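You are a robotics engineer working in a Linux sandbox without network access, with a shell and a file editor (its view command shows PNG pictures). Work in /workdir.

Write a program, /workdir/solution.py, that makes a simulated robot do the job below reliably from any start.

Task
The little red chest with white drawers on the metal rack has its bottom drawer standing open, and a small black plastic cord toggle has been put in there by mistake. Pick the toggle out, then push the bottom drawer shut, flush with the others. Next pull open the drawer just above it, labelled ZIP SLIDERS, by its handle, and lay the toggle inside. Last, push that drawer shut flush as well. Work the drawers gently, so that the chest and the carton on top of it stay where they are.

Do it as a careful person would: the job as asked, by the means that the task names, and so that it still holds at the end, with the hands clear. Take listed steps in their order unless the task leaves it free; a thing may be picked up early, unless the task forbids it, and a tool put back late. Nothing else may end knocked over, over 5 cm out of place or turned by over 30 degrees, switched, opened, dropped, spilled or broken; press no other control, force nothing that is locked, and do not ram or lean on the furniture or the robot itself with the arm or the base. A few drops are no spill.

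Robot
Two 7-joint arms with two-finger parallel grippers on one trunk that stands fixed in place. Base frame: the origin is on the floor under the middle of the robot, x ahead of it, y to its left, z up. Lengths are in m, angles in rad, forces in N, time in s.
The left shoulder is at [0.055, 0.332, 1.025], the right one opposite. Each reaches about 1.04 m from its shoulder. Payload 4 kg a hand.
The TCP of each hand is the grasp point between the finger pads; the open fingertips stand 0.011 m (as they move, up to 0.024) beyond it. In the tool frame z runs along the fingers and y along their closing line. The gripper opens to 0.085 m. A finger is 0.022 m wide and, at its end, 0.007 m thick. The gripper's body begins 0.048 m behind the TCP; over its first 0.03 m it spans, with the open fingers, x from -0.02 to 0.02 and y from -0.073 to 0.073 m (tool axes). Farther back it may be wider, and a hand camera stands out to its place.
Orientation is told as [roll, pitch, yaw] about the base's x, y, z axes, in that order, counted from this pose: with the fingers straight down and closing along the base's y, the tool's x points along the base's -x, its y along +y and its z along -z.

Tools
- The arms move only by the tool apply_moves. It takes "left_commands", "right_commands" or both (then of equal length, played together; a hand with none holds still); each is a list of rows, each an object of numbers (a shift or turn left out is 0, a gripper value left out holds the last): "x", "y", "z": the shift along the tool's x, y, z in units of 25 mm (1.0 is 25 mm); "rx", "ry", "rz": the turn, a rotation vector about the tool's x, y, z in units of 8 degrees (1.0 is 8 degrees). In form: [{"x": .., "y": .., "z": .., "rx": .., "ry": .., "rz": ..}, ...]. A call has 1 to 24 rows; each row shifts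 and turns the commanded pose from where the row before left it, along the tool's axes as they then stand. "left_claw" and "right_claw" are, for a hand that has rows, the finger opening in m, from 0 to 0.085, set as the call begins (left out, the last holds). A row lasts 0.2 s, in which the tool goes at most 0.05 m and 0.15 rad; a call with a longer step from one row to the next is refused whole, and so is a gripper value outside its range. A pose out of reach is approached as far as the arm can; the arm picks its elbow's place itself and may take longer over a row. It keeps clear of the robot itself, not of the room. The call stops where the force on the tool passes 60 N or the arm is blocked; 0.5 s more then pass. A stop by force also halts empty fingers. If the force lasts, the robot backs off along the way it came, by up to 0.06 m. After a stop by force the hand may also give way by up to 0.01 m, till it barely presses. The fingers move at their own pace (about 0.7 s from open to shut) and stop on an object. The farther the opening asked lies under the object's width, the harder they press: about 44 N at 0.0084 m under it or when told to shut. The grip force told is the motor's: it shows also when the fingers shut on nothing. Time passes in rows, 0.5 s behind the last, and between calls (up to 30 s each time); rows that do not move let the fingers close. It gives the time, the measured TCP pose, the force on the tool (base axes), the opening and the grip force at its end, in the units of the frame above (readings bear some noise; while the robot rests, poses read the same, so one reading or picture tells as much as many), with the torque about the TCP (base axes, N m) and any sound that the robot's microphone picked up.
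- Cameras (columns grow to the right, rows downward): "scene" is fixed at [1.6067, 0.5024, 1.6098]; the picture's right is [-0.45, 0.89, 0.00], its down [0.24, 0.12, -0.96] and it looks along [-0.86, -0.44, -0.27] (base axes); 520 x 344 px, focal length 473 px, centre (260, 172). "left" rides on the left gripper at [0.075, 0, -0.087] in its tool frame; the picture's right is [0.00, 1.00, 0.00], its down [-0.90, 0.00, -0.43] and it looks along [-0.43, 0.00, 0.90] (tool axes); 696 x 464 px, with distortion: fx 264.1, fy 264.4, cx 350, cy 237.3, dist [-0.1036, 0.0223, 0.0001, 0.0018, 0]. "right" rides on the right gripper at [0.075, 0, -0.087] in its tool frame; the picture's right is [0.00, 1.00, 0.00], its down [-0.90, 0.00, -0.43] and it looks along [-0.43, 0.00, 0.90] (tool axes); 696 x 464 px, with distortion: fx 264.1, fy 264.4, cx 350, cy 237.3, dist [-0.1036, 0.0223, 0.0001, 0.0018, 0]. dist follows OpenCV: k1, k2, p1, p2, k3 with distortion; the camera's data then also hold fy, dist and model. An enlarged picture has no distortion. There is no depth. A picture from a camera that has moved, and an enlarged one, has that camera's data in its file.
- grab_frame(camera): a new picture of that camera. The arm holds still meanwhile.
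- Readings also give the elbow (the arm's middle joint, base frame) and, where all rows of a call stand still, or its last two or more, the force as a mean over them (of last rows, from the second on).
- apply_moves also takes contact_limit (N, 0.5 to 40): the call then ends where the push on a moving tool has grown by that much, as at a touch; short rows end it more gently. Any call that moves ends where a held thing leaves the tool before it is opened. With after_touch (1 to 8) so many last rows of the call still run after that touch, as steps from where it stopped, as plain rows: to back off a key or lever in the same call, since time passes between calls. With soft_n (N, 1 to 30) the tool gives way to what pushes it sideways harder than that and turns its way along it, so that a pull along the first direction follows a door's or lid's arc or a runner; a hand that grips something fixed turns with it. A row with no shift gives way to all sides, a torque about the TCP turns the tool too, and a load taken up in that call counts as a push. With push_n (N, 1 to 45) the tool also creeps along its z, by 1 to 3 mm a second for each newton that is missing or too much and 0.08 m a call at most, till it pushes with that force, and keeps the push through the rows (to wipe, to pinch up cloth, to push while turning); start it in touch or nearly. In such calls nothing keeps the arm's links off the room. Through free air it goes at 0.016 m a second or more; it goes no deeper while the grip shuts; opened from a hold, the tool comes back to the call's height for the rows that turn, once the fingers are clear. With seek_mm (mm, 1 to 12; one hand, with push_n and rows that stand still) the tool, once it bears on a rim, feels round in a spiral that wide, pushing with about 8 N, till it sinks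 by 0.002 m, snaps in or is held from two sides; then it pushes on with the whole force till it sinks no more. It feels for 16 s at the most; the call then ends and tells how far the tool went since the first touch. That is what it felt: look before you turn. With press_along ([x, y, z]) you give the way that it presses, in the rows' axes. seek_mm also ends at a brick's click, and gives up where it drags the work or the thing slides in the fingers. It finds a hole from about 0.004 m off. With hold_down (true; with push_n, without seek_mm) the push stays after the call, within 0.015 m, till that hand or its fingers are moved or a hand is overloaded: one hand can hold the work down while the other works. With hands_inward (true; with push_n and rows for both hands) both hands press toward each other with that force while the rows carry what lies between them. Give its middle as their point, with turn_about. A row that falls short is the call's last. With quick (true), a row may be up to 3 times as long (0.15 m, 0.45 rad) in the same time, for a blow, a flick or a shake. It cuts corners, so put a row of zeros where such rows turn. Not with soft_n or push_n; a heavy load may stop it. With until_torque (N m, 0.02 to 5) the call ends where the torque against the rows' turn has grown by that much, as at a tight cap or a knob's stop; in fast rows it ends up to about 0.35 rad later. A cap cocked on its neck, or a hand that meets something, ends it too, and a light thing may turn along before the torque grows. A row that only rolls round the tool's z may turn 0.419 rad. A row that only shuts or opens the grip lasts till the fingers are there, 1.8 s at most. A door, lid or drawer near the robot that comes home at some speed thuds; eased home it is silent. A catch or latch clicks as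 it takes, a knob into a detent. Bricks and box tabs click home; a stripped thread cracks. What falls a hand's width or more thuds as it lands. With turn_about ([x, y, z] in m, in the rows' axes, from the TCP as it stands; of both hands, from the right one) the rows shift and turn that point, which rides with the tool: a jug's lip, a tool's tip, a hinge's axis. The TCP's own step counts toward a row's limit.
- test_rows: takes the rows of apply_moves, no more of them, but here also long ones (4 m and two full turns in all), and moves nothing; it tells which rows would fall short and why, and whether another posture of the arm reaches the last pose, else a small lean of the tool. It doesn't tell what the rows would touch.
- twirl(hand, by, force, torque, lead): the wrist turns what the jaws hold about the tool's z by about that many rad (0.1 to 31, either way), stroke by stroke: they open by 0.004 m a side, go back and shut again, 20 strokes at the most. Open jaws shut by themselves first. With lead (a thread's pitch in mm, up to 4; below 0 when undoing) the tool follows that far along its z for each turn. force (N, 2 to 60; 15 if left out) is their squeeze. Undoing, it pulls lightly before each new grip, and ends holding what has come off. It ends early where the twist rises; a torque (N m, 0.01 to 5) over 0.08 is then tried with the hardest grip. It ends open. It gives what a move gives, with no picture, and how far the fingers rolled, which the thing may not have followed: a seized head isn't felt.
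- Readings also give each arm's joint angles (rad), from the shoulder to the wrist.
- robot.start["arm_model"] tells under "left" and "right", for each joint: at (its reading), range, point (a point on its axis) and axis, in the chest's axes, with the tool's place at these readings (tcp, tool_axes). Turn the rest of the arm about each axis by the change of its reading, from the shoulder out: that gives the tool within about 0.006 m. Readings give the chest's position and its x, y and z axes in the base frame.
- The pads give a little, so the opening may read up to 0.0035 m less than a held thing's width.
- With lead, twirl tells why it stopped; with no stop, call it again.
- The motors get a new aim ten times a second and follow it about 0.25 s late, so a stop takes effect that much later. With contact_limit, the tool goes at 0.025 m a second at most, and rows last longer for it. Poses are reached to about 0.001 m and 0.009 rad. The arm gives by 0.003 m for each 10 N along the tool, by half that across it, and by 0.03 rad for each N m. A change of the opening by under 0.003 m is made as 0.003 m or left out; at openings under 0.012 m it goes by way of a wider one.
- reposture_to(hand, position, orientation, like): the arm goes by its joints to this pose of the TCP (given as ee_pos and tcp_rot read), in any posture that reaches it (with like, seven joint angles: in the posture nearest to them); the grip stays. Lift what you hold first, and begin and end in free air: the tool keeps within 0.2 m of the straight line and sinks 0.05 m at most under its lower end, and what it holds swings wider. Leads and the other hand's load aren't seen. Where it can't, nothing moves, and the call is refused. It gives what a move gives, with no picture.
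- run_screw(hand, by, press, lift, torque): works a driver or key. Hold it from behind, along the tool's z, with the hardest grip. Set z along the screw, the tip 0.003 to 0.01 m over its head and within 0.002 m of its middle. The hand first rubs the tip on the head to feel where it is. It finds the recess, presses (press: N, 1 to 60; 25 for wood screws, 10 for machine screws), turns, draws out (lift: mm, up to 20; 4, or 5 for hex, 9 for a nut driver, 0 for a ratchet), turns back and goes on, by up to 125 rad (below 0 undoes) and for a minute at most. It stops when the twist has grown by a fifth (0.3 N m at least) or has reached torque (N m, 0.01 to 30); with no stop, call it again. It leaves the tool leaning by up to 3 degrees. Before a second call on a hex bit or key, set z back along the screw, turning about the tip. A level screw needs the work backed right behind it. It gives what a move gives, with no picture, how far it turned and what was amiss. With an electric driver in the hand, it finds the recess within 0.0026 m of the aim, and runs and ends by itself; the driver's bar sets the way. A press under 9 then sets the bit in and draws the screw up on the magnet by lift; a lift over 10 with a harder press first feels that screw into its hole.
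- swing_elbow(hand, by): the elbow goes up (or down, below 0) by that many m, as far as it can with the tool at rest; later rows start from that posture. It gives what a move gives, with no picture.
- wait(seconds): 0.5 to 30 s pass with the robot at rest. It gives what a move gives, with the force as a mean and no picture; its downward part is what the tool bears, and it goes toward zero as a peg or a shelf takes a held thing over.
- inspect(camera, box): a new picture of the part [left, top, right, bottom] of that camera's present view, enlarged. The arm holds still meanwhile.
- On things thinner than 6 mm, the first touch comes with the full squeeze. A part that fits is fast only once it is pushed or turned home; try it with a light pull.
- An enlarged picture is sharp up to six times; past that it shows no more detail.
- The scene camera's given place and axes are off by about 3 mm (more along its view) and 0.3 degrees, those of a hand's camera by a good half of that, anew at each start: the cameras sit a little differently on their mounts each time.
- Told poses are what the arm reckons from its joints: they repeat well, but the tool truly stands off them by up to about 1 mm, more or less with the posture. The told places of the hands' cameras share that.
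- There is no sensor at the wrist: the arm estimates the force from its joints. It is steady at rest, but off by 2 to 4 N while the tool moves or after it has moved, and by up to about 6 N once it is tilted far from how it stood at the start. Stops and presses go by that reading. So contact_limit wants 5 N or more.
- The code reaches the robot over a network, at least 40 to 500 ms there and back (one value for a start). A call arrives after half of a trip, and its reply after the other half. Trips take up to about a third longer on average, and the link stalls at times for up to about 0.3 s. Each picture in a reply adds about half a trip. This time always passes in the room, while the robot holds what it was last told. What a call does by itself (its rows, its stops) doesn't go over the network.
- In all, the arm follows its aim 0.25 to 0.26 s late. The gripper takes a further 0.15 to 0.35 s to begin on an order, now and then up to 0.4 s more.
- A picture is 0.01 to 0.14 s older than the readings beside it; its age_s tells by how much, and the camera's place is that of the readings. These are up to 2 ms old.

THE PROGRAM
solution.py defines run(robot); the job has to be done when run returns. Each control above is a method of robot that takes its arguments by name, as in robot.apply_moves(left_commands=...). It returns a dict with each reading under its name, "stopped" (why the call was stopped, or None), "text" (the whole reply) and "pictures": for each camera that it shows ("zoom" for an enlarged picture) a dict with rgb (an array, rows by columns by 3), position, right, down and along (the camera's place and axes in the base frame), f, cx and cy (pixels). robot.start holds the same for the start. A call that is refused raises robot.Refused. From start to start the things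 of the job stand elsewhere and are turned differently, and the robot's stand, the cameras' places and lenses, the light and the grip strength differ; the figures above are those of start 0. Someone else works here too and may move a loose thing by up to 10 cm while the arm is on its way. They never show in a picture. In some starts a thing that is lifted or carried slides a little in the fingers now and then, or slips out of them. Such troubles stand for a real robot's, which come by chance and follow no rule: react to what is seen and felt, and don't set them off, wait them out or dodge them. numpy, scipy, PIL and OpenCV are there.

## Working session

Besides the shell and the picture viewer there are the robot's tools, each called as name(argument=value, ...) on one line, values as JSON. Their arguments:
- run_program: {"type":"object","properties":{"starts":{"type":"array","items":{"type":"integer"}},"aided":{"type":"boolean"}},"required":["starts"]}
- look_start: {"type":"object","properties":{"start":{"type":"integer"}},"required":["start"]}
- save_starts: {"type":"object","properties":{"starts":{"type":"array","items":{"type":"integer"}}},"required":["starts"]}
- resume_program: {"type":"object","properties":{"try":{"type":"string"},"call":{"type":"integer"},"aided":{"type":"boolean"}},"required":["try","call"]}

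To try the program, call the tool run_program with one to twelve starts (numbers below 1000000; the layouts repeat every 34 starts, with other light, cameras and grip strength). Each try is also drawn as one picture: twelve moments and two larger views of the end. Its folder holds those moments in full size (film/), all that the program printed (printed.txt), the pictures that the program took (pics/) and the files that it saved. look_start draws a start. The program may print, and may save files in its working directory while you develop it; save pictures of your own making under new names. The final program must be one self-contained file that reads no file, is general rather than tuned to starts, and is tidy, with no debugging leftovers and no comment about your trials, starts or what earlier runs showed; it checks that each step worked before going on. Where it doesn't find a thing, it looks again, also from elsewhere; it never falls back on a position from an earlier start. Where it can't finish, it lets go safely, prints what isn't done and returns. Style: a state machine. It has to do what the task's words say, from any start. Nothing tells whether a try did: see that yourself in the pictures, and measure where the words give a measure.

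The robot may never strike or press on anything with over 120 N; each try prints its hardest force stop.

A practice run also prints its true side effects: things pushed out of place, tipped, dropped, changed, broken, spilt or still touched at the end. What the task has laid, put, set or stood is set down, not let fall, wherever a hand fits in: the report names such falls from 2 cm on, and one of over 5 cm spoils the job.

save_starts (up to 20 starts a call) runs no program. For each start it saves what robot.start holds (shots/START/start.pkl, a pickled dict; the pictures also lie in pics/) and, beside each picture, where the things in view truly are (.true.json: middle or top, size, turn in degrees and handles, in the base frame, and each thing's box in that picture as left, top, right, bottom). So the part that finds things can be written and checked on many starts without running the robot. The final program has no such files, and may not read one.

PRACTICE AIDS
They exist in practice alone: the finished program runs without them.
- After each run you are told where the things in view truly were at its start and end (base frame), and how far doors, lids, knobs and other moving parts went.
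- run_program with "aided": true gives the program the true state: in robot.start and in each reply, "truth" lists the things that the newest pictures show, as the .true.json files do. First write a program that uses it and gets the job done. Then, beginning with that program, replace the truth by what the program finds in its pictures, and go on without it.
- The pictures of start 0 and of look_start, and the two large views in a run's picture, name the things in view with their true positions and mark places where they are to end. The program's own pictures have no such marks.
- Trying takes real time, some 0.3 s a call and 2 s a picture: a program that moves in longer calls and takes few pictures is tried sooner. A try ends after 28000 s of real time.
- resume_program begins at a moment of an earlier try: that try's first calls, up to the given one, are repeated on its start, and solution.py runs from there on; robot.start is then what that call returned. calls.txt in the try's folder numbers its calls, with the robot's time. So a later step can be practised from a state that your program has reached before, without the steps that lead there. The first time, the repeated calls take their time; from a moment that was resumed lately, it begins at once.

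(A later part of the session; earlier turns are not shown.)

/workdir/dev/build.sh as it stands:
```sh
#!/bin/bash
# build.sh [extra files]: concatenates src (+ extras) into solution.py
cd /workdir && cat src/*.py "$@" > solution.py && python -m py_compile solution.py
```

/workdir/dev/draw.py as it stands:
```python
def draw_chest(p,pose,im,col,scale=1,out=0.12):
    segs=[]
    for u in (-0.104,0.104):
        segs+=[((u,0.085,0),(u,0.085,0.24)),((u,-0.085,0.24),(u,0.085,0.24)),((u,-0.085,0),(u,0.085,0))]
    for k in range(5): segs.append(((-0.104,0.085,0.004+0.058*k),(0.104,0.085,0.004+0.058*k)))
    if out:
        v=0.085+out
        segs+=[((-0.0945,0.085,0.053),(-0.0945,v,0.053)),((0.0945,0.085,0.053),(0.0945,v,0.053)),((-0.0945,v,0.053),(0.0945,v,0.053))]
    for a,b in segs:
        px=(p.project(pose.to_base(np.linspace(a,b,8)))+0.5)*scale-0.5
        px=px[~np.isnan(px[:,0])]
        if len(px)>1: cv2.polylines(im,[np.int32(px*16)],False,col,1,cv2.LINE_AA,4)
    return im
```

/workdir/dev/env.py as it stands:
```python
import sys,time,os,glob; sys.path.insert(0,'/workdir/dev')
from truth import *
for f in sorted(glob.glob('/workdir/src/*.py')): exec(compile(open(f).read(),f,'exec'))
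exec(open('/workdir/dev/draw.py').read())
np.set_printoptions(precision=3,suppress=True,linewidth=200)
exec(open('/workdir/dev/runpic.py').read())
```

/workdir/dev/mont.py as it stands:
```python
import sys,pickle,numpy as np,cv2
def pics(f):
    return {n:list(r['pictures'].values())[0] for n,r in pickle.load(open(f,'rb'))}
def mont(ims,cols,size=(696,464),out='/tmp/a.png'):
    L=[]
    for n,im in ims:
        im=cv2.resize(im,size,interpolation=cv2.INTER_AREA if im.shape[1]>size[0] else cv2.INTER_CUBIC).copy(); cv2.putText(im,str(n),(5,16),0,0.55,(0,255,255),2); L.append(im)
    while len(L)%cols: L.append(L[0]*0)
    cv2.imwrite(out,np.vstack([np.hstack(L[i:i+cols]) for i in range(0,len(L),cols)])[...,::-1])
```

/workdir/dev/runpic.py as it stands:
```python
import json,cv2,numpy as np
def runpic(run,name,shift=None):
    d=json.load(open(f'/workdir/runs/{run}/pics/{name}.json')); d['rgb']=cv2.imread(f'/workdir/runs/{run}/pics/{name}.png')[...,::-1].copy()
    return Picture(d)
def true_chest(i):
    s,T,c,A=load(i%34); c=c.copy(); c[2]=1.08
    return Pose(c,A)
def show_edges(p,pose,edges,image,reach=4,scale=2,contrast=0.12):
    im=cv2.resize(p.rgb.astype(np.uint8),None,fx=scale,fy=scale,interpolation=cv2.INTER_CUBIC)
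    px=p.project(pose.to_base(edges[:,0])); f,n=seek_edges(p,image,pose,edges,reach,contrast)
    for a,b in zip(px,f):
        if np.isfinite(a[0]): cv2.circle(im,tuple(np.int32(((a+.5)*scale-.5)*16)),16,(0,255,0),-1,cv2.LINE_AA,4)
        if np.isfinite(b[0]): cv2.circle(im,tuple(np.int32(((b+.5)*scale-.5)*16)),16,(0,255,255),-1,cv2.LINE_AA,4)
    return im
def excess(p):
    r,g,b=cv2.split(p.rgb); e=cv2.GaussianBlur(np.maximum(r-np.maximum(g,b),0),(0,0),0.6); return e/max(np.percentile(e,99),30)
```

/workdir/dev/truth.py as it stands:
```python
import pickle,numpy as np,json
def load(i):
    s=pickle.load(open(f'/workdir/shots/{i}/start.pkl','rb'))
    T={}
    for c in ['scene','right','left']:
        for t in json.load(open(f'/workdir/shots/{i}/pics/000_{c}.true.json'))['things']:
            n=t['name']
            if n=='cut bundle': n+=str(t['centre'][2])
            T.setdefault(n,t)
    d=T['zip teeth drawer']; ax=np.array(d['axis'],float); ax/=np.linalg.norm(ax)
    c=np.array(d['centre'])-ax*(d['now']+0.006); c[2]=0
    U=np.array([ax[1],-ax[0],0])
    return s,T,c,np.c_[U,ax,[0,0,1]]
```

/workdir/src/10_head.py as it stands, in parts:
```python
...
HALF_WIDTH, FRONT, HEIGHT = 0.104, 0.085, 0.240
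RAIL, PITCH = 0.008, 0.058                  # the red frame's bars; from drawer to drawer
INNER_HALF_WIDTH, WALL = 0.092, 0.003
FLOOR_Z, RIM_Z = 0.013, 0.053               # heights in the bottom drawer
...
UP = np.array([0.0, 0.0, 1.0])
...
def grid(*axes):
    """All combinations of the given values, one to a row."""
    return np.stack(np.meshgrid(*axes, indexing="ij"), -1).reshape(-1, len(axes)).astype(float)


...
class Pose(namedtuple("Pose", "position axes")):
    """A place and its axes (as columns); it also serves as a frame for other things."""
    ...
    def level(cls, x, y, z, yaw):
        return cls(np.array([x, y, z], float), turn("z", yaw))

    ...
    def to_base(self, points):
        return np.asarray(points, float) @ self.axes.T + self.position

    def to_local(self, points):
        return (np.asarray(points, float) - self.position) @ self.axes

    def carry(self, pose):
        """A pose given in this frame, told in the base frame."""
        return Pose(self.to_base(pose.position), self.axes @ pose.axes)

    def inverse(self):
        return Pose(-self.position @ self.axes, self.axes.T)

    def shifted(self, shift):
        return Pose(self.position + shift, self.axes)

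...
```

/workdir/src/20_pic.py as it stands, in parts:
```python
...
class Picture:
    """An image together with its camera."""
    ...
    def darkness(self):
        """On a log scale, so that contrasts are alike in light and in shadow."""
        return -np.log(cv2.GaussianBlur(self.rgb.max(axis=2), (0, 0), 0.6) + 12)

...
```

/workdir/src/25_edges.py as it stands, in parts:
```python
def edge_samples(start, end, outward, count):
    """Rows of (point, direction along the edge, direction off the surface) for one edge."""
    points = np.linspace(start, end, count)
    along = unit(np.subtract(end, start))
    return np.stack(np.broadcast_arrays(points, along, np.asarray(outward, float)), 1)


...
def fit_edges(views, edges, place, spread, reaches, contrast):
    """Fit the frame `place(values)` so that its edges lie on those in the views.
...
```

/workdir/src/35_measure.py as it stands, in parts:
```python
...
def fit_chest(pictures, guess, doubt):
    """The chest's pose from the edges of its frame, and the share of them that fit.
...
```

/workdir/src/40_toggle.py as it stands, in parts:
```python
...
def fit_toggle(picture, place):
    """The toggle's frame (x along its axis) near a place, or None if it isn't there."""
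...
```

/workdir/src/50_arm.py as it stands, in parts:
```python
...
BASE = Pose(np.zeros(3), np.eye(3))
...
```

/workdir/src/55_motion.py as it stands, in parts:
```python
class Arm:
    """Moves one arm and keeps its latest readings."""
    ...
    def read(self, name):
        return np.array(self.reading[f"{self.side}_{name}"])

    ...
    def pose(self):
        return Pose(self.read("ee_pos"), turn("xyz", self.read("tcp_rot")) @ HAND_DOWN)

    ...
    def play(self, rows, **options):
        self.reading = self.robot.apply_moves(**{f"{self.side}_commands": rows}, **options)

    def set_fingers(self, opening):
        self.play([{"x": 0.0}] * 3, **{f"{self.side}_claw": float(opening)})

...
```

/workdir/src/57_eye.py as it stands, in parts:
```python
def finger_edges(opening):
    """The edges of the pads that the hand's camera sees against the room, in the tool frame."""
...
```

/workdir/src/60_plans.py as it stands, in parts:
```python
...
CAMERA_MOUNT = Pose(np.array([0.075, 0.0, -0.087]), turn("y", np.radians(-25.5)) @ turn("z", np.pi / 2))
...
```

```bash
cd /workdir; cat > dev/data1.py <<'E'
def data1(run):
    log,T=pickle.load(open(f'/workdir/runs/{run}/data.pkl','rb'))
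    out=[]
    for tag,n,d,hp,op,q in log:
        d=dict(d); d['rgb']=cv2.imdecode(d['rgb'],1); p=Picture(d); p.hand=Pose(*hp); p.opening=op; p.tag=tag; p.kind=n; out.append(p)
    return out,T
RUNS1=sorted(os.path.basename(f) for f in glob.glob('/workdir/runs/013_*'))
E
echo "exec(open('/workdir/dev/data1.py').read())" >> dev/env.py
cat > /tmp/t.py <<'E'
exec(open('/workdir/dev/env.py').read())
from mont import mont
ims=[]
for r in RUNS1:
    P,T=data1(r); t=true_chest(int(r.split('start')[1]))
    m=P[0].hand.inverse().carry(P[0].camera); m2=P[-1].hand.inverse().carry(P[-1].camera)
    print(r,m.position*1000,m2.position*1000,P[0].opening,P[-1].opening,(1000*t.to_local(T['cord toggle']['centre'])).round())
    if len(ims)<4 and P[-1].tag=='top':
        p=P[-2]; im=show_edges(p,p.hand,finger_edges(p.opening),-np.log(p.rgb.mean(2)+20),reach=1,scale=1,contrast=100); ims.append((r,im))
mont(ims,2)
E
python /tmp/t.py
```

```text
013_start103 [ 75.3  -0.2 -86.8] [ 74.594   0.248 -86.811] 0.0852 0.0852 [19. 87. 19.]
013_start104 [ 75.    0.  -86.6] [ 75.372   0.555 -86.443] 0.085 0.085 [ 35. 101.  19.]
013_start107 [ 74.9   0.2 -86.6] [ 73.428   0.068 -87.086] 0.0852 0.0852 [ 76. 185.  19.]
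013_start110 [ 75.   -0.1 -86.4] [ 74.791   0.668 -87.109] 0.0853 0.0853 [-59.  97.  19.]
013_start114 [ 74.974   0.073 -86.65 ] [ 75.463   0.57  -87.018] 0.0852 0.0852 [-56. 129.  19.]
013_start117 [ 74.8   0.1 -86.9] [ 74.619  -0.044 -86.45 ] 0.0853 0.0853 [ 76. 138.  19.]
013_start119 [ 75.2  -0.3 -86.6] [ 74.329  -0.261 -86.8  ] 0.0853 0.0853 [-50. 152.  19.]
013_start121 [ 74.627   0.15  -86.849] [ 74.595   0.239 -87.198] 0.0852 0.0852 [ 74. 195.  19.]
013_start127 [ 74.874   0.023 -86.851] [ 75.228   0.603 -86.906] 0.0853 0.0853 [-67. 187.  19.]
013_start129 [ 74.9  -0.1 -86.3] [ 74.835  -0.018 -87.018] 0.0853 0.0853 [-71. 153.  19.]
013_start130 [ 75.1    -0.126 -86.8  ] [ 74.421   0.118 -86.91 ] 0.0853 0.0853 [ 0. 88. 19.]
013_start132 [ 75.2     0.126 -87.   ] [ 74.609   0.259 -87.132] 0.0853 0.0853 [47. 98. 19.]
```

View /tmp/a.png

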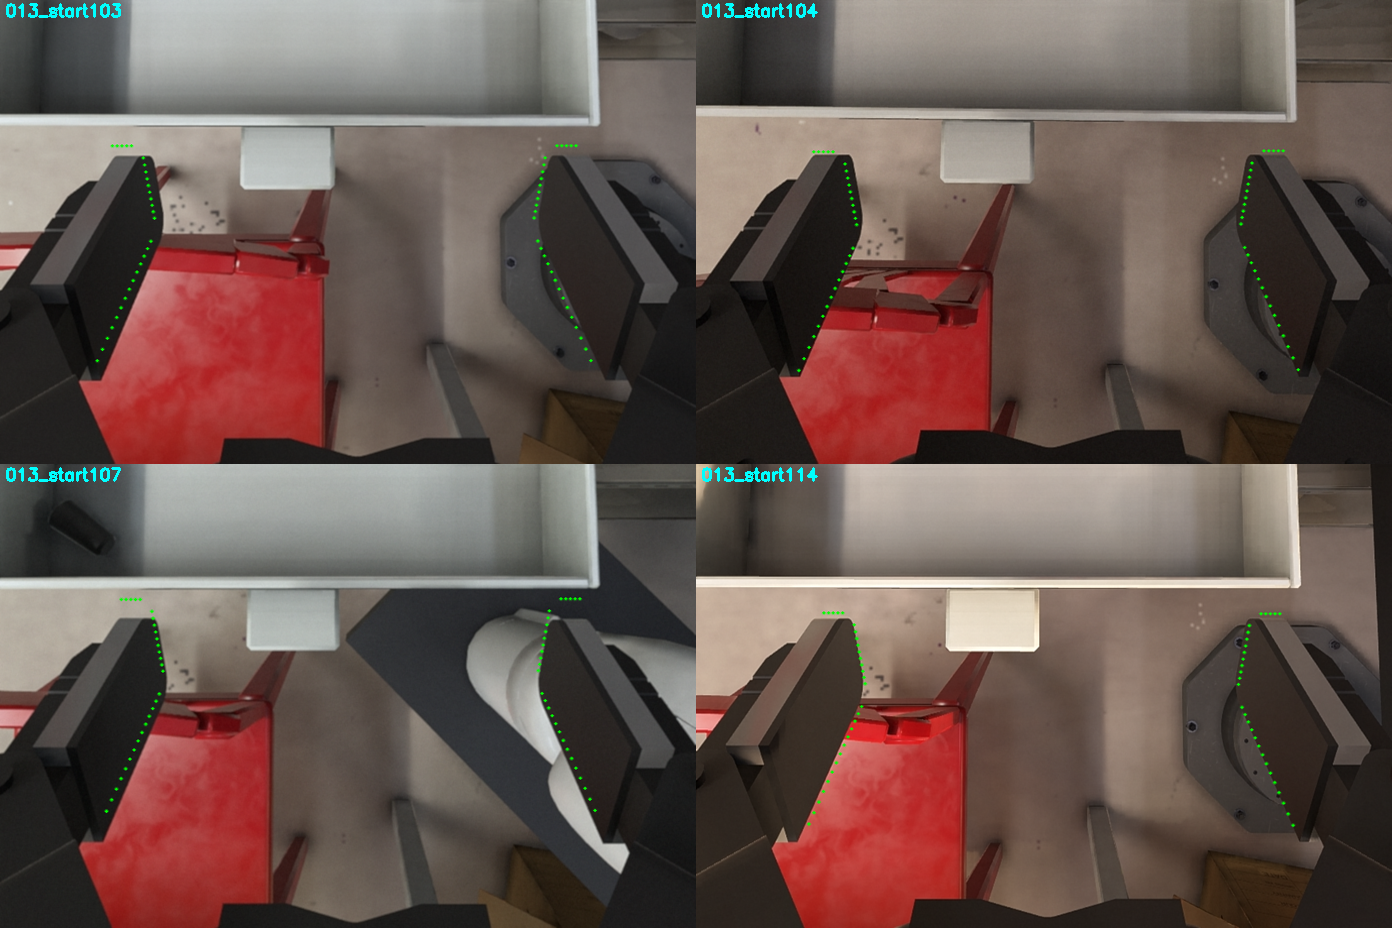

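```bash
cd /workdir; cat > /tmp/t.py <<'E'
exec(open('/workdir/dev/env.py').read())
import types
M=[]
for i in sorted(int(d) for d in os.listdir('/workdir/shots')):
    s=pickle.load(open(f'/workdir/shots/{i}/start.pkl','rb'))
    for side in ('left','right'):
        m=Arm(types.SimpleNamespace(start=s),side).pose.inverse().carry(Picture(s['pictures'][side]).camera)
        M.append([*(1000*m.position),*Rotation.from_matrix(CAMERA_MOUNT.axes.T@m.axes).as_rotvec(degrees=True)])
M=np.array(M); print(M.mean(0),M.std(0))
MOUNT=Pose(M.mean(0)[:3]/1000,CAMERA_MOUNT.axes@Rotation.from_rotvec(M.mean(0)[3:],degrees=True).as_matrix())
def fcal(p,img=None,reaches=None):
    q=copy.copy(p); q.camera=MOUNT
    k=p.focal[0]/264
    v,sh=fit_edges([(q,-np.log((p.rgb.mean(2) if img is None else img)+20))],finger_edges(0.0852),BASE.shifted,np.full(3,0.002),reaches or [round(10*k),round(5*k),3,3],0.12/k**.5)
    return -v,sh
for r in RUNS1:
    P,T=data1(r)
    G=[p for p in P if p.kind=='grab_frame']
    out=[fcal(G[0]),fcal(G[0],np.mean([g.rgb.mean(2) for g in G[:3]],0)),fcal(G[0],np.mean([g.rgb.mean(2) for g in G],0))]
    if P[-1].tag=='top': out.append(fcal(P[-2]))
    print(r[9:],*['%s %.2f |'%((1000*a).round(1),b) for a,b in out])
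E
python /tmp/t.py
```

```text
[ 75.123  -0.122 -87.239   0.013   0.006  -0.003] [0.87  0.899 0.612 0.064 0.054 0.062]
103 [ 2.  -2.3  1.3] 0.64 | [ 0.3 -1.3 -0.4] 0.83 | [ 0.3 -1.3 -0.4] 0.83 | [ 0.7 -1.2 -0.8] 0.74 |
104 [ 4.2 -1.4 -3.6] 0.57 | [ 1.1  0.1 -2.8] 0.83 | [ 1.2  0.1 -2.7] 0.83 | [ 1.5  0.1 -3.1] 0.74 |
107 [ 0.9 -0.2  0.7] 0.79 | [-0.1  0.6  3.4] 0.64 | [ 0.9 -0.2  0.9] 0.81 | [ 1.4 -0.2  0.1] 0.81 |
110 [1.5 0.3 0.3] 0.83 | [1.5 0.3 0.1] 0.84 | [1.5 0.3 0.1] 0.84 |
114 [ 2.2 -0.5 -0.7] 0.43 | [-0.6  0.9 -0.1] 0.83 | [-0.6  0.9 -0.1] 0.83 | [-0.3  0.9 -0.6] 0.74 |
117 [-1.9 -1.2  0.2] 0.79 | [-1.8 -1.1  0.2] 0.84 | [-1.8 -1.1  0.2] 0.83 | [-1.5 -1.1 -0. ] 0.78 |
119 [ 0.6  0.2 -0.7] 0.83 | [ 0.6  0.2 -0.7] 0.79 | [ 0.6  0.2 -0.7] 0.79 | [ 0.9  0.3 -1.3] 0.62 |
121 [-2.2  0.1  1.7] 0.81 | [-2.1  0.2  1.7] 0.83 | [-2.1  0.2  1.7] 0.83 | [-1.8  0.1  1.4] 0.79 |
127 [-3.1 -0.2  1.4] 0.60 | [-2.8 -0.2  1.4] 0.84 | [-2.8 -0.2  1.4] 0.83 | [-2.5 -0.2  1.3] 0.76 |
129 [-0.8  1.3  0.1] 0.83 | [-0.7  1.4  0.6] 0.84 | [-0.7  1.4  0.5] 0.83 | [1.  2.2 1.8] 0.59 |
130 [2.3 0.5 3. ] 0.78 | [2.4 0.5 2.9] 0.83 | [2.4 0.5 2.9] 0.84 | [2.6 0.5 2.8] 0.79 |
132 [-1.3  1.5 -2.1] 0.81 | [-1.1  1.6 -1.8] 0.91 | [-1.1  1.6 -1.8] 0.83 | [ 0.8  2.4 -0.8] 0.57 |
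```

```bash
cd /workdir; cat >> dev/data1.py <<'E'
def calibrated(r):
    P,T=data1(r); G=[p for p in P if p.kind=='grab_frame']
    mount=P[0].hand.inverse().carry(P[0].camera)
    q=copy.copy(P[0]); q.camera=mount
    v,sh=fit_edges([(q,-np.log(np.mean([g.rgb.mean(2) for g in G],0)+20))],finger_edges(0.0852),BASE.shifted,np.full(3,0.002),[10,5,3,2],0.12)
    for p in P: p.camera=p.camera.shifted(p.hand.axes@-v)
    return P,T,true_chest(int(r.split('start')[1]))
def cerr(t,c): return np.array([*(1000*t.to_local(c.position)),np.degrees(t.inverse().carry(c).yaw)])
E
cat > /tmp/t.py <<'E'
exec(open('/workdir/dev/env.py').read())
import types
M=[]
for i in sorted(int(d) for d in os.listdir('/workdir/shots')):
    s=pickle.load(open(f'/workdir/shots/{i}/start.pkl','rb'))
    for side in ('left','right'):
        m=Arm(types.SimpleNamespace(start=s),side).pose.inverse().carry(Picture(s['pictures'][side]).camera)
        if np.linalg.norm(m.position-[.075,0,-.0868])>0.001: M.append((i,side,(1000*m.position).round(1)))
print(len(M),M[:8])
E=[]
for r in RUNS1:
    P,T,t=calibrated(r)
    sv=[p for p in P if p.tag=='survey']; me=[p for p in P if p.tag=='measure']
    row=[]
    for ps in (sv[-1:],me[:1],me[1:2]):
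        c,sh=fit_chest(ps,t,0.004); row+=[*cerr(t,c),sh]
    E.append(row); print(r[9:],np.array(row).round(1))
print(np.mean(E,0).round(2)); print(np.std(E,0).round(2))
E
python /tmp/t.py
```

```text
54 [(0, 'left', array([ 74.2,  -1.5, -87.5])), (1, 'left', array([ 75.1,  -1.5, -87.6])), (2, 'left', array([ 73.4,   0.4, -87.9])), (3, 'left', array([ 75. ,  -1.7, -87.8])), (4, 'left', array([ 73.7,   0.3, -87.9])), (5, 'left', array([ 73.3,   0.7, -88.1])), (6, 'left', array([ 73.3,   0.2, -87.8])), (7, 'left', array([ 73.1,  -0.4, -88.1]))]
103 [-0.4 -1.8 -1.2  0.1  0.8  0.6 -1.9 -1.2  0.5  0.8  0.3 -2.5 -1.5  0.3  0.8]
104 [ 0.3 -0.6  1.5 -0.   0.7  0.3 -0.6  0.8  0.2  0.8  1.  -1.3  0.5  0.7  0.5]
107 [-2.2 -1.4 -2.1 -0.5  0.8 -0.9 -1.6 -0.7 -0.1  0.8 -1.1 -2.2 -1.  -0.1  0.7]
110 [-0.5 -0.6  0.7 -0.1  0.6  0.7 -1.4 -0.4  0.5  0.8  1.9 -1.5 -0.6  1.2  0.6]
114 [-0.  -0.   1.6 -0.4  0.7  0.8 -1.   0.9 -0.   0.7  1.2 -0.5  0.9  0.3  0.6]
117 [-1.6 -1.4 -0.9 -0.3  0.8 -1.2 -0.9 -0.7 -0.   0.8 -1.  -1.8 -1.1  0.   0.7]
119 [-4.4 -2.6 -0.9 -2.4  0.6 -1.9 -0.4  0.1  0.   0.7 -1.2 -1.6 -0.5  0.5  0.6]
121 [-1.6 -0.6 -2.1 -0.3  0.7 -0.7 -0.7 -0.2  0.1  0.8 -0.4 -1.1 -0.2  0.2  0.6]
127 [ 1.6 -1.4 -0.   0.8  0.7  2.5 -1.3 -0.8  1.4  0.8  2.3 -1.4 -1.   1.1  0.6]
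129 [ 1.9  0.8 -1.2  0.4  0.7  2.7 -0.1 -1.6  0.8  0.7  2.9 -0.5 -2.   1.   0.6]
130 [ 0.6  0.4 -1.7  0.2  0.7  1.1 -0.7 -1.3  0.8  0.8  1.  -1.1 -1.5  0.6  0.6]
132 [ 2.5 -1.1 -1.6  0.   0.8  1.2 -1.4 -1.4 -0.1  0.8  2.5 -2.6 -1.6  0.6  0.7]
[-0.33 -0.86 -0.67 -0.19  0.71  0.43 -0.99 -0.55  0.32  0.77  0.77 -1.5  -0.8   0.54  0.64]
[1.85 0.92 1.24 0.75 0.07 1.35 0.5  0.79 0.45 0.03 1.4  0.65 0.83 0.38 0.06]
```

```bash
cd /workdir; cat > /tmp/t.py <<'E'
exec(open('/workdir/dev/env.py').read())
from mont import mont
def rim_edges(out,which=(0,1)):
    face=FRONT+out; edges=[]
    for k in which:
        inset,way=((0.0,1),(WALL,-1))[k]
        half=INNER_HALF_WIDTH+WALL-inset
        edges+=[edge_samples((s*half,FRONT+0.015,RIM_Z),(s*half,face-0.008,RIM_Z),(s*way,0,0),20) for s in (-1,1)]
        edges+=[edge_samples((-0.085,face-inset,RIM_Z),(0.085,face-inset,RIM_Z),(0,way,0),30)]
    return np.vstack(edges)
E=[];ims=[]
for r in RUNS1:
    P,T,t=calibrated(r)
    me=[p for p in P if p.tag=='measure']; top=[p for p in P if p.tag=='top']
    if not top: continue
    mid=Pose.level(0,0.145,0,0)
    c0,sh=fit_chest(me[:1],t,0.004); row=[*cerr(t.carry(mid),c0.carry(mid))]
    for p,re in ((top[0],[6,4,2.5,2]),(top[1],[10,6,4,3])):
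        v,sh=fit_edges([(p,-p.darkness())],rim_edges(0.12),lambda v:c0.carry(Pose.level(*v)),np.array([.003,.003,.002,.02]),re,0.04)
        c=c0.carry(Pose.level(*v)); row+=[*cerr(t.carry(mid),c.carry(mid)),sh]
    pl=np.array(T['cord toggle']['centre']); pl[2]=c.position[2]+0.019
    k=fit_toggle(top[3],pl)
    row+=list(1000*(c.to_local(k.position)-t.to_local(T['cord toggle']['centre']))[:2]) if k else [np.nan]*2
    E.append(row); print(r[9:],np.array(row).round(1))
    ims.append((r,show_edges(top[1],c,rim_edges(0.12),-top[1].darkness(),3,1,0.04)))
print(np.nanmean(E,0).round(2)); print(np.nanstd(E,0).round(2))
mont(ims[:4],2)
E
python /tmp/t.py
```

```text
103 [-0.6 -1.9 -1.2  0.5  0.1  0.7 -3.3 -0.1  1.   0.1  0.9 -3.5 -0.1  1.   0.4 -2.1]
104 [-0.1 -0.6  0.8  0.2  0.5 -0.6 -2.4 -0.2  0.9  0.7  0.  -2.7 -0.2  0.9  0.6 -2. ]
107 [-0.7 -1.6 -0.7 -0.1 -0.2  0.5 -3.5 -0.4  0.9 -0.2  0.6 -3.5 -0.4  0.9  0.3 -0.4]
114 [ 0.9 -1.   0.9 -0.   0.5  1.1 -1.6  0.1  0.9  0.6  1.2 -1.7  0.1  0.9 -0.8 -1.4]
117 [-1.2 -0.9 -0.7 -0.  -0.2  0.6 -2.9 -0.2  0.9 -0.   0.7 -3.3 -0.2  1.   1.4 -1. ]
119 [-1.9 -0.4  0.1  0.  -0.6 -0.2 -2.9 -0.4  0.9 -0.7  0.1 -2.9 -0.3  0.9 -0.9 -1.1]
121 [-0.9 -0.7 -0.2  0.1  0.3 -0.1 -1.5 -0.2  0.9  0.4  0.3 -2.1 -0.3  0.9  1.   0.5]
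127 [-1.  -1.3 -0.8  1.4  0.3  0.5 -2.9  0.2  0.9  0.2  0.6 -3.   0.2  0.9 -1.4 -0.6]
129 [ 0.8 -0.1 -1.6  0.8  1.2  0.7 -2.4  0.2  1.   1.1  0.8 -2.5  0.2  0.9 -1.1 -0.7]
130 [-0.9 -0.7 -1.3  0.8  0.7  1.1 -2.5  0.1  0.9  0.7  1.2 -2.5  0.2  0.9 -0.4 -1.6]
132 [ 1.6 -1.4 -1.4 -0.1  1.4  0.3 -3.8  0.1  0.9  1.4  0.6 -4.   0.1  1.   0.7 -1.5]
[-0.36 -0.96 -0.56  0.3   0.37  0.42 -2.72 -0.08  0.92  0.39  0.64 -2.9  -0.05  0.93 -0.02 -1.07]
[0.98 0.51 0.82 0.47 0.58 0.51 0.69 0.21 0.03 0.56 0.37 0.62 0.2  0.03 0.89 0.72]
```

View /tmp/a.png

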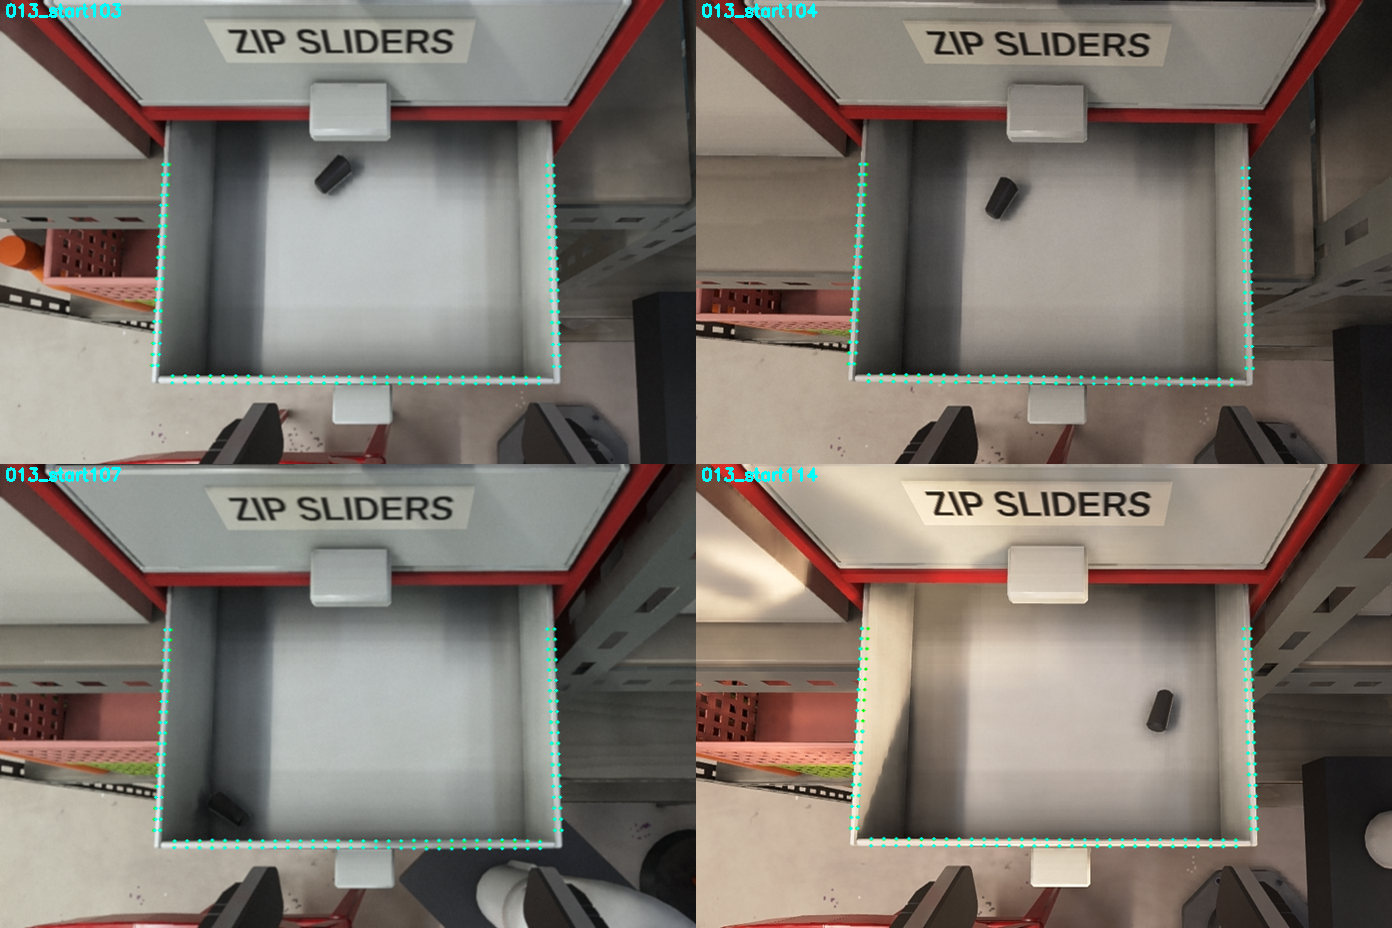

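```bash
cd /workdir; cat > /tmp/t.py <<'E'
exec(open('/workdir/dev/env.py').read())
us=np.arange(0.112,-0.112,-0.00016); zs=np.arange(0.185,0.105,-0.00016)
rows=[]
for r in RUNS1[:1]+RUNS1[4:5]:
    P,T,t=calibrated(r)
    me=[p for p in P if p.tag=='measure']
    c,sh=fit_chest(me[:1],t,0.004); c=Pose(c.position-c.axes@(c.axes.T@(c.position-t.position)*[0,1,1]),c.axes)
    p=me[1]; print(t.to_local(p.camera.position))
    pts=c.to_base(grid(zs,us,[FRONT])[:,[1,2,0]])
    im=np.stack([p.read(p.rgb[...,k],pts) for k in range(3)],-1).reshape(len(zs),len(us),3); im=np.nan_to_num(im).astype(np.uint8)
    for u in (104,96,93,90,16):
        for s in (-1,1):
            x=int(round((0.112-s*u/1000)/0.00016)); im[::6,x]=(0,255,0)
    for z in (116,124,125,169,174,182,134,140,155):
        y=int(round((0.185-z/1000)/0.00016)); im[y,::6]=(0,255,255)
    rows.append(im)
cv2.imwrite('/tmp/a.png',np.vstack(rows)[...,::-1])
E
python /tmp/t.py
```

```text
[-0.07   0.402  0.178]
[-0.067  0.404  0.18 ]
```

View /tmp/a.png

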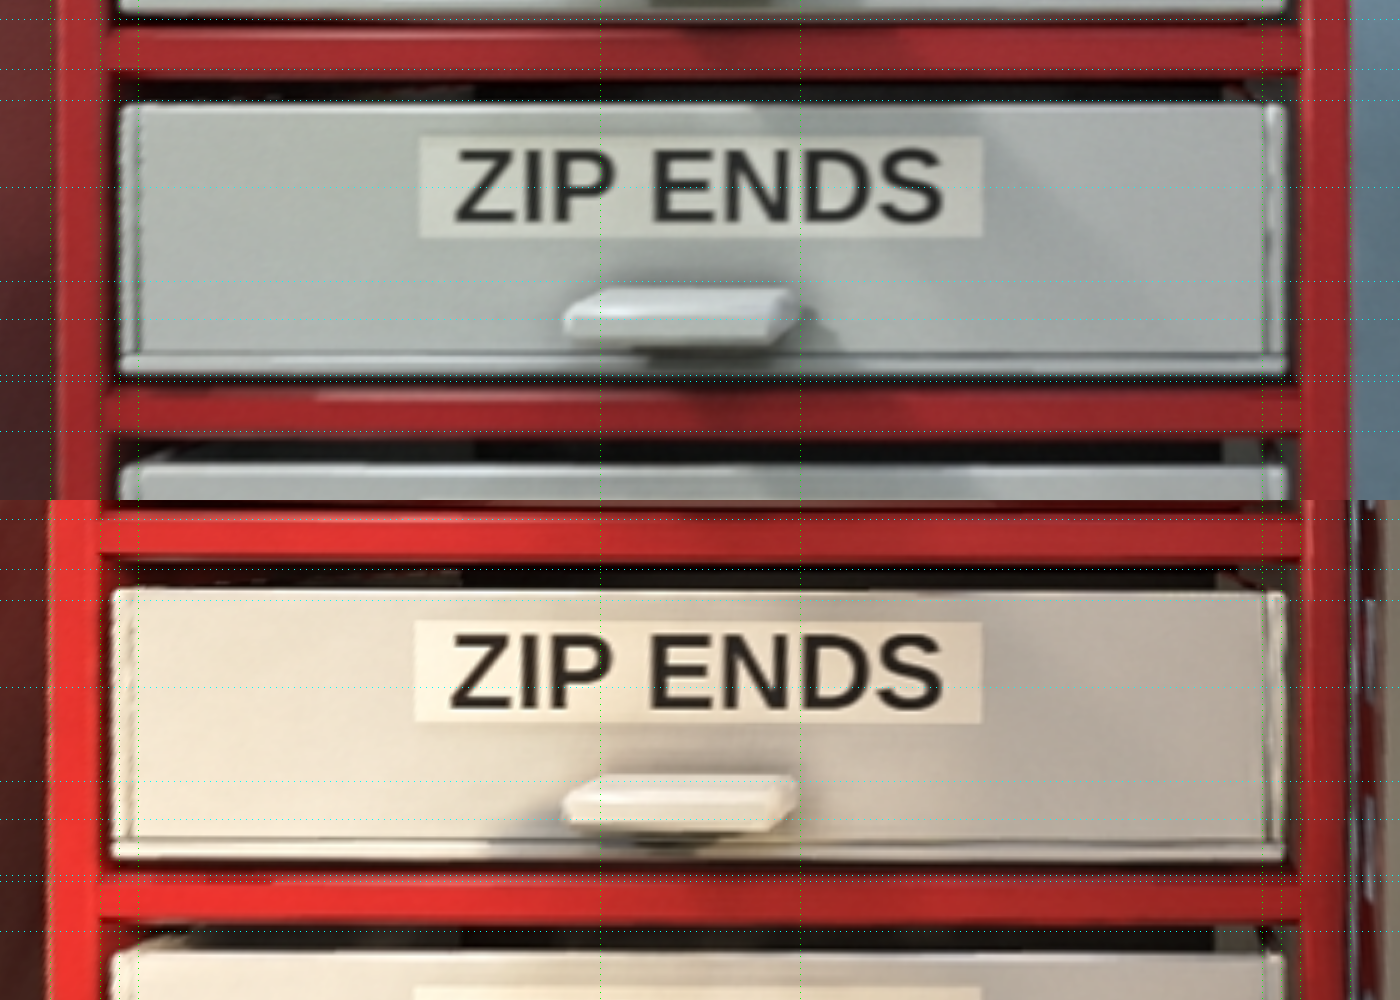

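```bash
cd /workdir; sed -i 's/^INNER_HALF_WIDTH, WALL = 0.092/INNER_HALF_WIDTH, WALL = 0.091/' src/10_head.py
cat > /tmp/t.py <<'E'
exec(open('/workdir/dev/env.py').read())
D=[calibrated(r) for r in RUNS1]
def make(d,dt):
    def chest_edges():
        inner = HALF_WIDTH - RAIL; edges = []
        for base in PITCH * np.arange(1,4):
            for side in (-1, 1):
                edges += [
                edge_samples((side * inner, FRONT-d, base + 0.016), (side * inner, FRONT-d, base + 0.048),(-side, 0, 0), 8),
                edge_samples((side * 0.035, FRONT, base + PITCH), (side * 0.085, FRONT, base + PITCH), -UP, 7),
                edge_samples((side * 0.035, FRONT-dt, base + RAIL), (side * 0.085, FRONT-dt, base + RAIL), UP, 7)]
        return np.vstack(edges)
    return chest_edges
fr=Pose.level(0,FRONT,0,0)
for d,dt in ((0,0),(0.001,0.001),(0.002,0.001),(0.003,0.001),(0.002,0.002),(0.003,0.003)):
    chest_edges=make(d,dt); E=[]
    for P,T,t in D:
        sv=[p for p in P if p.tag=='survey']; me=[p for p in P if p.tag=='measure']; row=[]
        for ps in (sv[-1:],me[:1],me[1:2]):
            c,sh=fit_chest(ps,t,0.004); row+=[*cerr(t.carry(fr),c.carry(fr)),sh]
        E.append(row)
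    print(d,dt,np.mean(E,0).round(2),'\n       ',np.std(E,0).round(2))
E
python /tmp/t.py
```

```text
0 0 [-0.03 -0.9  -0.59 -0.15  0.93  0.03 -0.86 -0.36  0.17  0.97  0.01 -1.38 -0.59  0.4   0.86] 
        [1.08 1.09 1.2  0.57 0.06 0.98 0.54 0.77 0.55 0.02 1.   0.73 0.84 0.5  0.06]
0.001 0.001 [-0.01  0.   -0.55 -0.17  0.89  0.01  0.04 -0.35  0.24  0.97 -0.07 -0.67 -0.63  0.64  0.83] 
        [1.08 1.25 1.19 0.67 0.1  0.98 0.56 0.76 0.57 0.02 0.98 0.8  0.81 0.53 0.05]
0.002 0.001 [ 0.08  0.46 -0.43 -0.    0.88 -0.02  0.54 -0.29  0.53  0.96 -0.13  0.   -0.59  0.87  0.8 ] 
        [1.1  1.22 1.22 0.68 0.09 0.98 0.57 0.74 0.58 0.03 1.03 0.68 0.78 0.47 0.06]
0.003 0.001 [ 0.19  0.91 -0.33  0.17  0.87 -0.08  1.05 -0.24  0.84  0.94 -0.24  0.5  -0.57  1.23  0.77] 
        [1.13 1.2  1.24 0.7  0.09 0.98 0.58 0.73 0.58 0.05 1.06 0.61 0.76 0.44 0.05]
0.002 0.002 [-0.05  1.12 -0.49 -0.2   0.82 -0.    0.96 -0.34  0.3   0.95 -0.09  0.45 -0.61  0.59  0.8 ] 
        [1.07 1.26 1.18 0.69 0.11 0.98 0.6  0.75 0.61 0.04 1.02 0.78 0.78 0.57 0.07]
0.003 0.003 [ 0.    2.01 -0.45 -0.18  0.77 -0.02  1.89 -0.34  0.35  0.93 -0.08  1.55 -0.59  0.5   0.76] 
        [1.18 1.09 1.18 0.8  0.09 0.98 0.66 0.75 0.66 0.05 1.07 0.94 0.76 0.58 0.06]
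```

```bash
cd /workdir; sed -n 64,92p runs/012_start4/calls.txt | tr '\n' ';'; cat > dev/ex4.py <<'E'


def run(robot):
    np.set_printoptions(precision=1,suppress=True)
    a=Arm(robot,'right'); p0=a.pose; cmd=np.zeros(3)
    def show(tag):
        print(tag,'cmd',1000*cmd,'err',1000*(a.pose.position-p0.position-cmd),'rot',1000*Rotation.from_matrix(a.pose.axes@p0.axes.T).as_rotvec(),'F',a.read('ft_force'),'t',a.reading['t'])
    def mv(d,n,**k):
        nonlocal cmd
        l=p0.axes.T@np.array(d,float)/n/0.025; a.play([dict(zip('xyz',map(float,l)))]*n,**k); cmd=cmd+d; show('move %d %s'%(n,k))
    def wait():
        a.reading=robot.wait(seconds=1.0); show('  wait')
    wait()
    mv([0,0.06,0],12,contact_limit=15); wait()
    mv([0,0.05,0],10); wait()
    r=robot.grab_frame(camera='right'); print([(t['name'],t['centre'],t.get('now')) for t in r['truth'] if 'slid' in t['name'] or 'chest' in t['name']])
    a.set_fingers(0.026); show('open')
    mv([0,0.045,0],4); wait()
    for d in (0.01,-0.01,0.003,-0.003,0.001,0.001,0.001): mv([0,d,0],3)
    wait()
    mv([0,0,0.02],2); wait()
    mv([0,0,-0.02],10,contact_limit=10); wait()
E
dev/build.sh dev/ex4.py
```

```text
64 117.2 s grab_frame;65 117.3 s inspect;66 117.4 s inspect;67 118.8 s apply_moves;68 119.5 s apply_moves;69 121.1 s apply_moves;70 126.5 s apply_moves;71 127.6 s apply_moves;72 128.8 s apply_moves;73 128.8 s grab_frame;74 128.9 s inspect;75 129.1 s inspect;76 130.6 s apply_moves;77 132.2 s apply_moves;78 134.5 s apply_moves;79 135.7 s apply_moves;80 137.0 s apply_moves;81 137.0 s grab_frame;82 137.1 s inspect;83 137.3 s inspect;84 138.8 s apply_moves;85 140.4 s apply_moves;86 141.9 s apply_moves;87 143.1 s apply_moves;88 144.3 s apply_moves;89 144.3 s grab_frame;90 144.4 s inspect;91 144.8 s inspect;92 146.4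 s apply_moves;
```

resume_program(try="012_start4", call=97, aided=true)

```text
start 4: the program crashed; ended at 180 s after 6 calls; force stops 0; side effects: red chest d2 is still touched; picture: runs/014_start4/film.png
truly, at the start (base frame, m): cord toggle middle [0.433, -0.366, 1.099], turned -5.0 degrees; zip teeth drawer middle [0.461, -0.404, 1.102], slid to 0.12 (shut 0.0, open 0.128); zip sliders drawer middle [0.461, -0.524, 1.16], slid to 0.0 (shut 0.0, open 0.128); pattern block middle [0.26, -0.595, 1.19], turned -180.0 degrees; zip pullers drawer middle [0.461, -0.524, 1.276], slid to 0.0 (shut 0.0, open 0.128); zip ends drawer middle [0.461, -0.524, 1.218], slid to 0.0 (shut 0.0, open 0.128); sealed carton middle [0.451, -0.53, 1.37], turned -180.0 degrees; little chest middle [0.461, -0.53, 1.2], turned -180.0 degrees; cut bundle middle [0.08, -0.505, 1.125], turned -95.0 degrees; cut bundle middle [0.08, -0.505, 1.095], turned -90.0 degrees; bag of cords middle [0.461, -0.558, 1.61], turned -180.0 degrees
truly, at the end (base frame, m): zip teeth drawer middle [0.461, -0.52, 1.102], slid to 0.0019 (shut 0.0, open 0.128); zip sliders drawer middle [0.461, -0.416, 1.16], slid to 0.1059 (shut 0.0, open 0.128); zip ends drawer middle [0.461, -0.522, 1.218], slid to -0.0 (shut 0.0, open 0.128); little chest middle [0.461, -0.528, 1.2], turned -180.0 degrees; zip pullers drawer middle [0.461, -0.522, 1.276], slid to -0.0 (shut 0.0, open 0.128); sealed carton middle [0.452, -0.529, 1.37], turned -180.0 degrees; pattern block middle [0.26, -0.595, 1.19], turned -180.0 degrees; label basket middle [0.5, -0.635, 0.92], turned -180.0 degrees; label box middle [0.751, -0.615, 1.175], turned -180.0 degrees; cut bundle middle [0.08, -0.505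, 1.125], turned -95.0 degrees; cut bundle middle [0.08, -0.505, 1.095], turned -90.0 degrees
truly, parts that move: zip teeth drawer slides from 0 (shut) to 128 (open) mm: 120 at the start, 1.9 to 120 on the way, 1.9 at the end; zip sliders drawer slides from 0 (shut) to 128 (open) mm: 0 at the start, 0 to 105.9 on the way, 105.9 at the end; zip pullers drawer slides from 0 (shut) to 128 (open) mm: 0 at the start, 0 to 0 on the way, -0 at the end; zip ends drawer slides from 0 (shut) to 128 (open) mm: 0 at the start, 0 to 0 on the way, -0 at the end
  wait cmd [0. 0. 0.] err [0.  0.1 0. ] rot [ 0. -2.  0.] F [-2.  -0.4  4.3] t 170.9
move 12 {'contact_limit': 15} cmd [ 0. 60.  0.] err [-0.5 -2.5 -0.2] rot [ 2.  0. -3.] F [-0.6 -7.1  4.6] t 173.9
  wait cmd [ 0. 60.  0.] err [-0.5 -2.4 -0.2] rot [ 2. -2. -3.] F [-0.7 -6.9  4.5] t 175.4
move 10 {} cmd [  0. 110.   0.] err [-0.6 -2.7 -0.1] rot [ 2. -2. -3.] F [ 0.2 -7.2  5.5] t 178.0
  wait cmd [  0. 110.   0.] err [-0.6 -2.6 -0.1] rot [ 2. -2. -3.] F [ 0.2 -7.   5.3] t 179.6
Traceback (most recent call last):
  File "solution.py", line 1385, in run
    r=robot.grab_frame(camera='right'); print([(t['name'],t['centre'],t.get('now')) for t in r['truth'] if 'slid' in t['name'] or 'chest' in t['name']])
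                                                          ~^^^^^^^^^^
KeyError: 'centre'
```

```bash
cd /workdir; python - <<'E'
s=open('dev/ex4.py').read()
a=s.index("    wait()\n    mv([0,0.06")
s=s[:a]+'''    def tr():
        r=robot.grab_frame(camera='right'); print('     ',[(t['name'][:9],t['centre'][1],t.get('now')) for t in r['truth'] if 'teeth' in t['name'] or 'little' in t['name']], a.pose.position*1000)
    tr()
    mv([0,-0.003,0],3,contact_limit=15); tr()
    for k in range(3): mv([0,-0.002,0],2); tr()
    mv([0,0.04,0],4); wait(); tr()
    for d in (0.01,-0.01,-0.003,0.003,0.001,0.001,0.001): mv([0,d,0],3)
    wait()
    mv([0,0,0.02],2); wait()
    mv([0,0,-0.02],10,contact_limit=10); wait()
    mv([0.02,0,0],2); mv([-0.02,0,0],2)
'''
open('dev/ex4.py','w').write(s)
E
dev/build.sh dev/ex4.py
```

```text
(no output)
```

resume_program(try="012_start4", call=77, aided=true)

```text
start 4: the program ran to its end; ended at 158 s after 26 calls; force stops 0; side effects: none; picture: runs/015_start4/film.png
truly, at the start (base frame, m): cord toggle middle [0.433, -0.366, 1.099], turned -5.0 degrees; zip teeth drawer middle [0.461, -0.404, 1.102], slid to 0.12 (shut 0.0, open 0.128); zip sliders drawer middle [0.461, -0.524, 1.16], slid to 0.0 (shut 0.0, open 0.128); pattern block middle [0.26, -0.595, 1.19], turned -180.0 degrees; zip pullers drawer middle [0.461, -0.524, 1.276], slid to 0.0 (shut 0.0, open 0.128); zip ends drawer middle [0.461, -0.524, 1.218], slid to 0.0 (shut 0.0, open 0.128); sealed carton middle [0.451, -0.53, 1.37], turned -180.0 degrees; little chest middle [0.461, -0.53, 1.2], turned -180.0 degrees; cut bundle middle [0.08, -0.505, 1.125], turned -95.0 degrees; cut bundle middle [0.08, -0.505, 1.095], turned -90.0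 degrees; bag of cords middle [0.461, -0.558, 1.61], turned -180.0 degrees
truly, at the end (base frame, m): zip teeth drawer middle [0.461, -0.521, 1.102], slid to 0.0023 (shut 0.0, open 0.128); zip sliders drawer middle [0.461, -0.524, 1.16], slid to 0.0 (shut 0.0, open 0.128); zip ends drawer middle [0.461, -0.524, 1.218], slid to 0.0 (shut 0.0, open 0.128); little chest middle [0.461, -0.53, 1.2], turned -180.0 degrees; zip pullers drawer middle [0.461, -0.524, 1.276], slid to 0.0 (shut 0.0, open 0.128); pattern block middle [0.26, -0.595, 1.19], turned -180.0 degrees; sealed carton middle [0.451, -0.53, 1.37], turned -180.0 degrees; label basket middle [0.5, -0.635, 0.92], turned -180.0 degrees; cut bundle middle [0.08, -0.505, 1.125], turned -95.0 degrees; cut bundle middle [0.08, -0.505, 1.095], turned -90.0 degrees; label box middle [0.751, -0.615, 1.175], turned -180.0 degrees
truly, parts that move: zip teeth drawer slides from 0 (shut) to 128 (open) mm: 120 at the start, 2.3 to 120 on the way, 2.3 at the end; zip sliders drawer slides from 0 (shut) to 128 (open) mm: 0 at the start, 0 to 0 on the way, 0 at the end; zip pullers drawer slides from 0 (shut) to 128 (open) mm: 0 at the start, 0 to 0 on the way, 0 at the end; zip ends drawer slides from 0 (shut) to 128 (open) mm: 0 at the start, 0 to 0 on the way, 0 at the end
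      [('zip teeth', -0.518, 0.0055), ('little ch', -0.53, None)] [ 408.6 -411.  1117.6]
move 3 {'contact_limit': 15} cmd [ 0. -3.  0.] err [0.2 1.2 0.2] rot [-2.  -0.7  0.9] F [-2.   0.1  1.8] t 133.4
      [('zip teeth', -0.518, 0.0055), ('little ch', -0.53, None)] [ 408.8 -412.8 1117.8]
move 2 {} cmd [ 0. -5.  0.] err [0.3 2.6 0. ] rot [-2. -0. -1.] F [-2.8  4.6  1.4] t 134.5
      [('zip teeth', -0.518, 0.0053), ('little ch', -0.53, None)] [ 408.9 -413.4 1117.6]
move 2 {} cmd [ 0. -7.  0.] err [ 0.3  3.2 -0.1] rot [0. 0. 0.] F [-2.   5.1  0.5] t 135.5
      [('zip teeth', -0.52, 0.004), ('little ch', -0.53, None)] [ 408.9 -414.8 1117.5]
move 2 {} cmd [ 0. -9.  0.] err [0.3 3.7 0.2] rot [0. 0. 0.] F [-3.3  5.   1.4] t 136.6
      [('zip teeth', -0.521, 0.0023), ('little ch', -0.53, None)] [ 408.9 -416.3 1117.8]
move 4 {} cmd [ 0. 31.  0.] err [-0.2  1.7 -0.7] rot [-9.  -0.4 -1.1] F [-1.7  0.4  0.6] t 138.0
  wait cmd [ 0. 31.  0.] err [-0.2  1.2 -0.6] rot [-9.  -0.4 -1.1] F [-1.8  0.2  0.5] t 139.6
      [('zip teeth', -0.521, 0.0023), ('little ch', -0.53, None)] [ 408.4 -378.8 1117. ]
move 3 {} cmd [ 0. 41.  0.] err [ 0.5  1.3 -0.6] rot [-9.  -0.4 -1.1] F [-0.7 -1.9  2.1] t 140.8
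move 3 {} cmd [ 0. 31.  0.] err [ 0.2  1.4 -0.9] rot [-8.  -0.1 -2. ] F [-1.8  0.8  0. ] t 142.0
move 3 {} cmd [ 0. 28.  0.] err [ 0.5  1.4 -0.6] rot [-9.  -0.1 -2. ] F [-0.5  0.2 -0.4] t 143.2
move 3 {} cmd [ 0. 31.  0.] err [ 0.2  2.1 -0.9] rot [-9.  -0.4 -1.1] F [-1.4 -0.9  0.2] t 144.3
move 3 {} cmd [ 0. 32.  0.] err [ 0.2  1.7 -0.8] rot [-9.  -0.4 -1.1] F [-2.  -0.6  0. ] t 145.5
move 3 {} cmd [ 0. 33.  0.] err [ 0.2  1.9 -0.7] rot [-9.  -0.4 -1.1] F [-1.5 -1.2  0.4] t 146.6
move 3 {} cmd [ 0. 34.  0.] err [ 0.2  0.9 -0.6] rot [-9.  -0.4 -1.1] F [-1.5 -1.1  0.5] t 147.8
  wait cmd [ 0. 34.  0.] err [ 0.2  0.8 -0.6] rot [-9.  -0.4 -1.1] F [-1.5 -1.2  0.4] t 149.3
move 2 {} cmd [ 0. 34. 20.] err [ 0.   1.3 -0.2] rot [-7.  -0.4 -3.1] F [-2.9  0.2  0.9] t 150.3
  wait cmd [ 0. 34. 20.] err [ 0.2  1.3 -0.3] rot [-9.  -0.8 -0.1] F [-2.8  0.3  0.7] t 151.8
move 10 {'contact_limit': 10} cmd [ 0. 34.  0.] err [-0.1  1.1 -0.9] rot [-9.  -0.8 -0.1] F [-2.3 -1.7  0.9] t 154.4
  wait cmd [ 0. 34.  0.] err [ 0.   1.1 -0.8] rot [-9.  -0.8 -0.1] F [-2.3 -1.7  0.8] t 155.9
move 2 {} cmd [20. 34.  0.] err [-0.1  1.3 -0.5] rot [-9.  -0.1 -2. ] F [-1.4  0.8  0.7] t 156.9
move 2 {} cmd [ 0. 34.  0.] err [ 0.4  1.3 -0.9] rot [-7.  -1.1 -1.2] F [-1.1  0.7  1.7] t 157.8
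```

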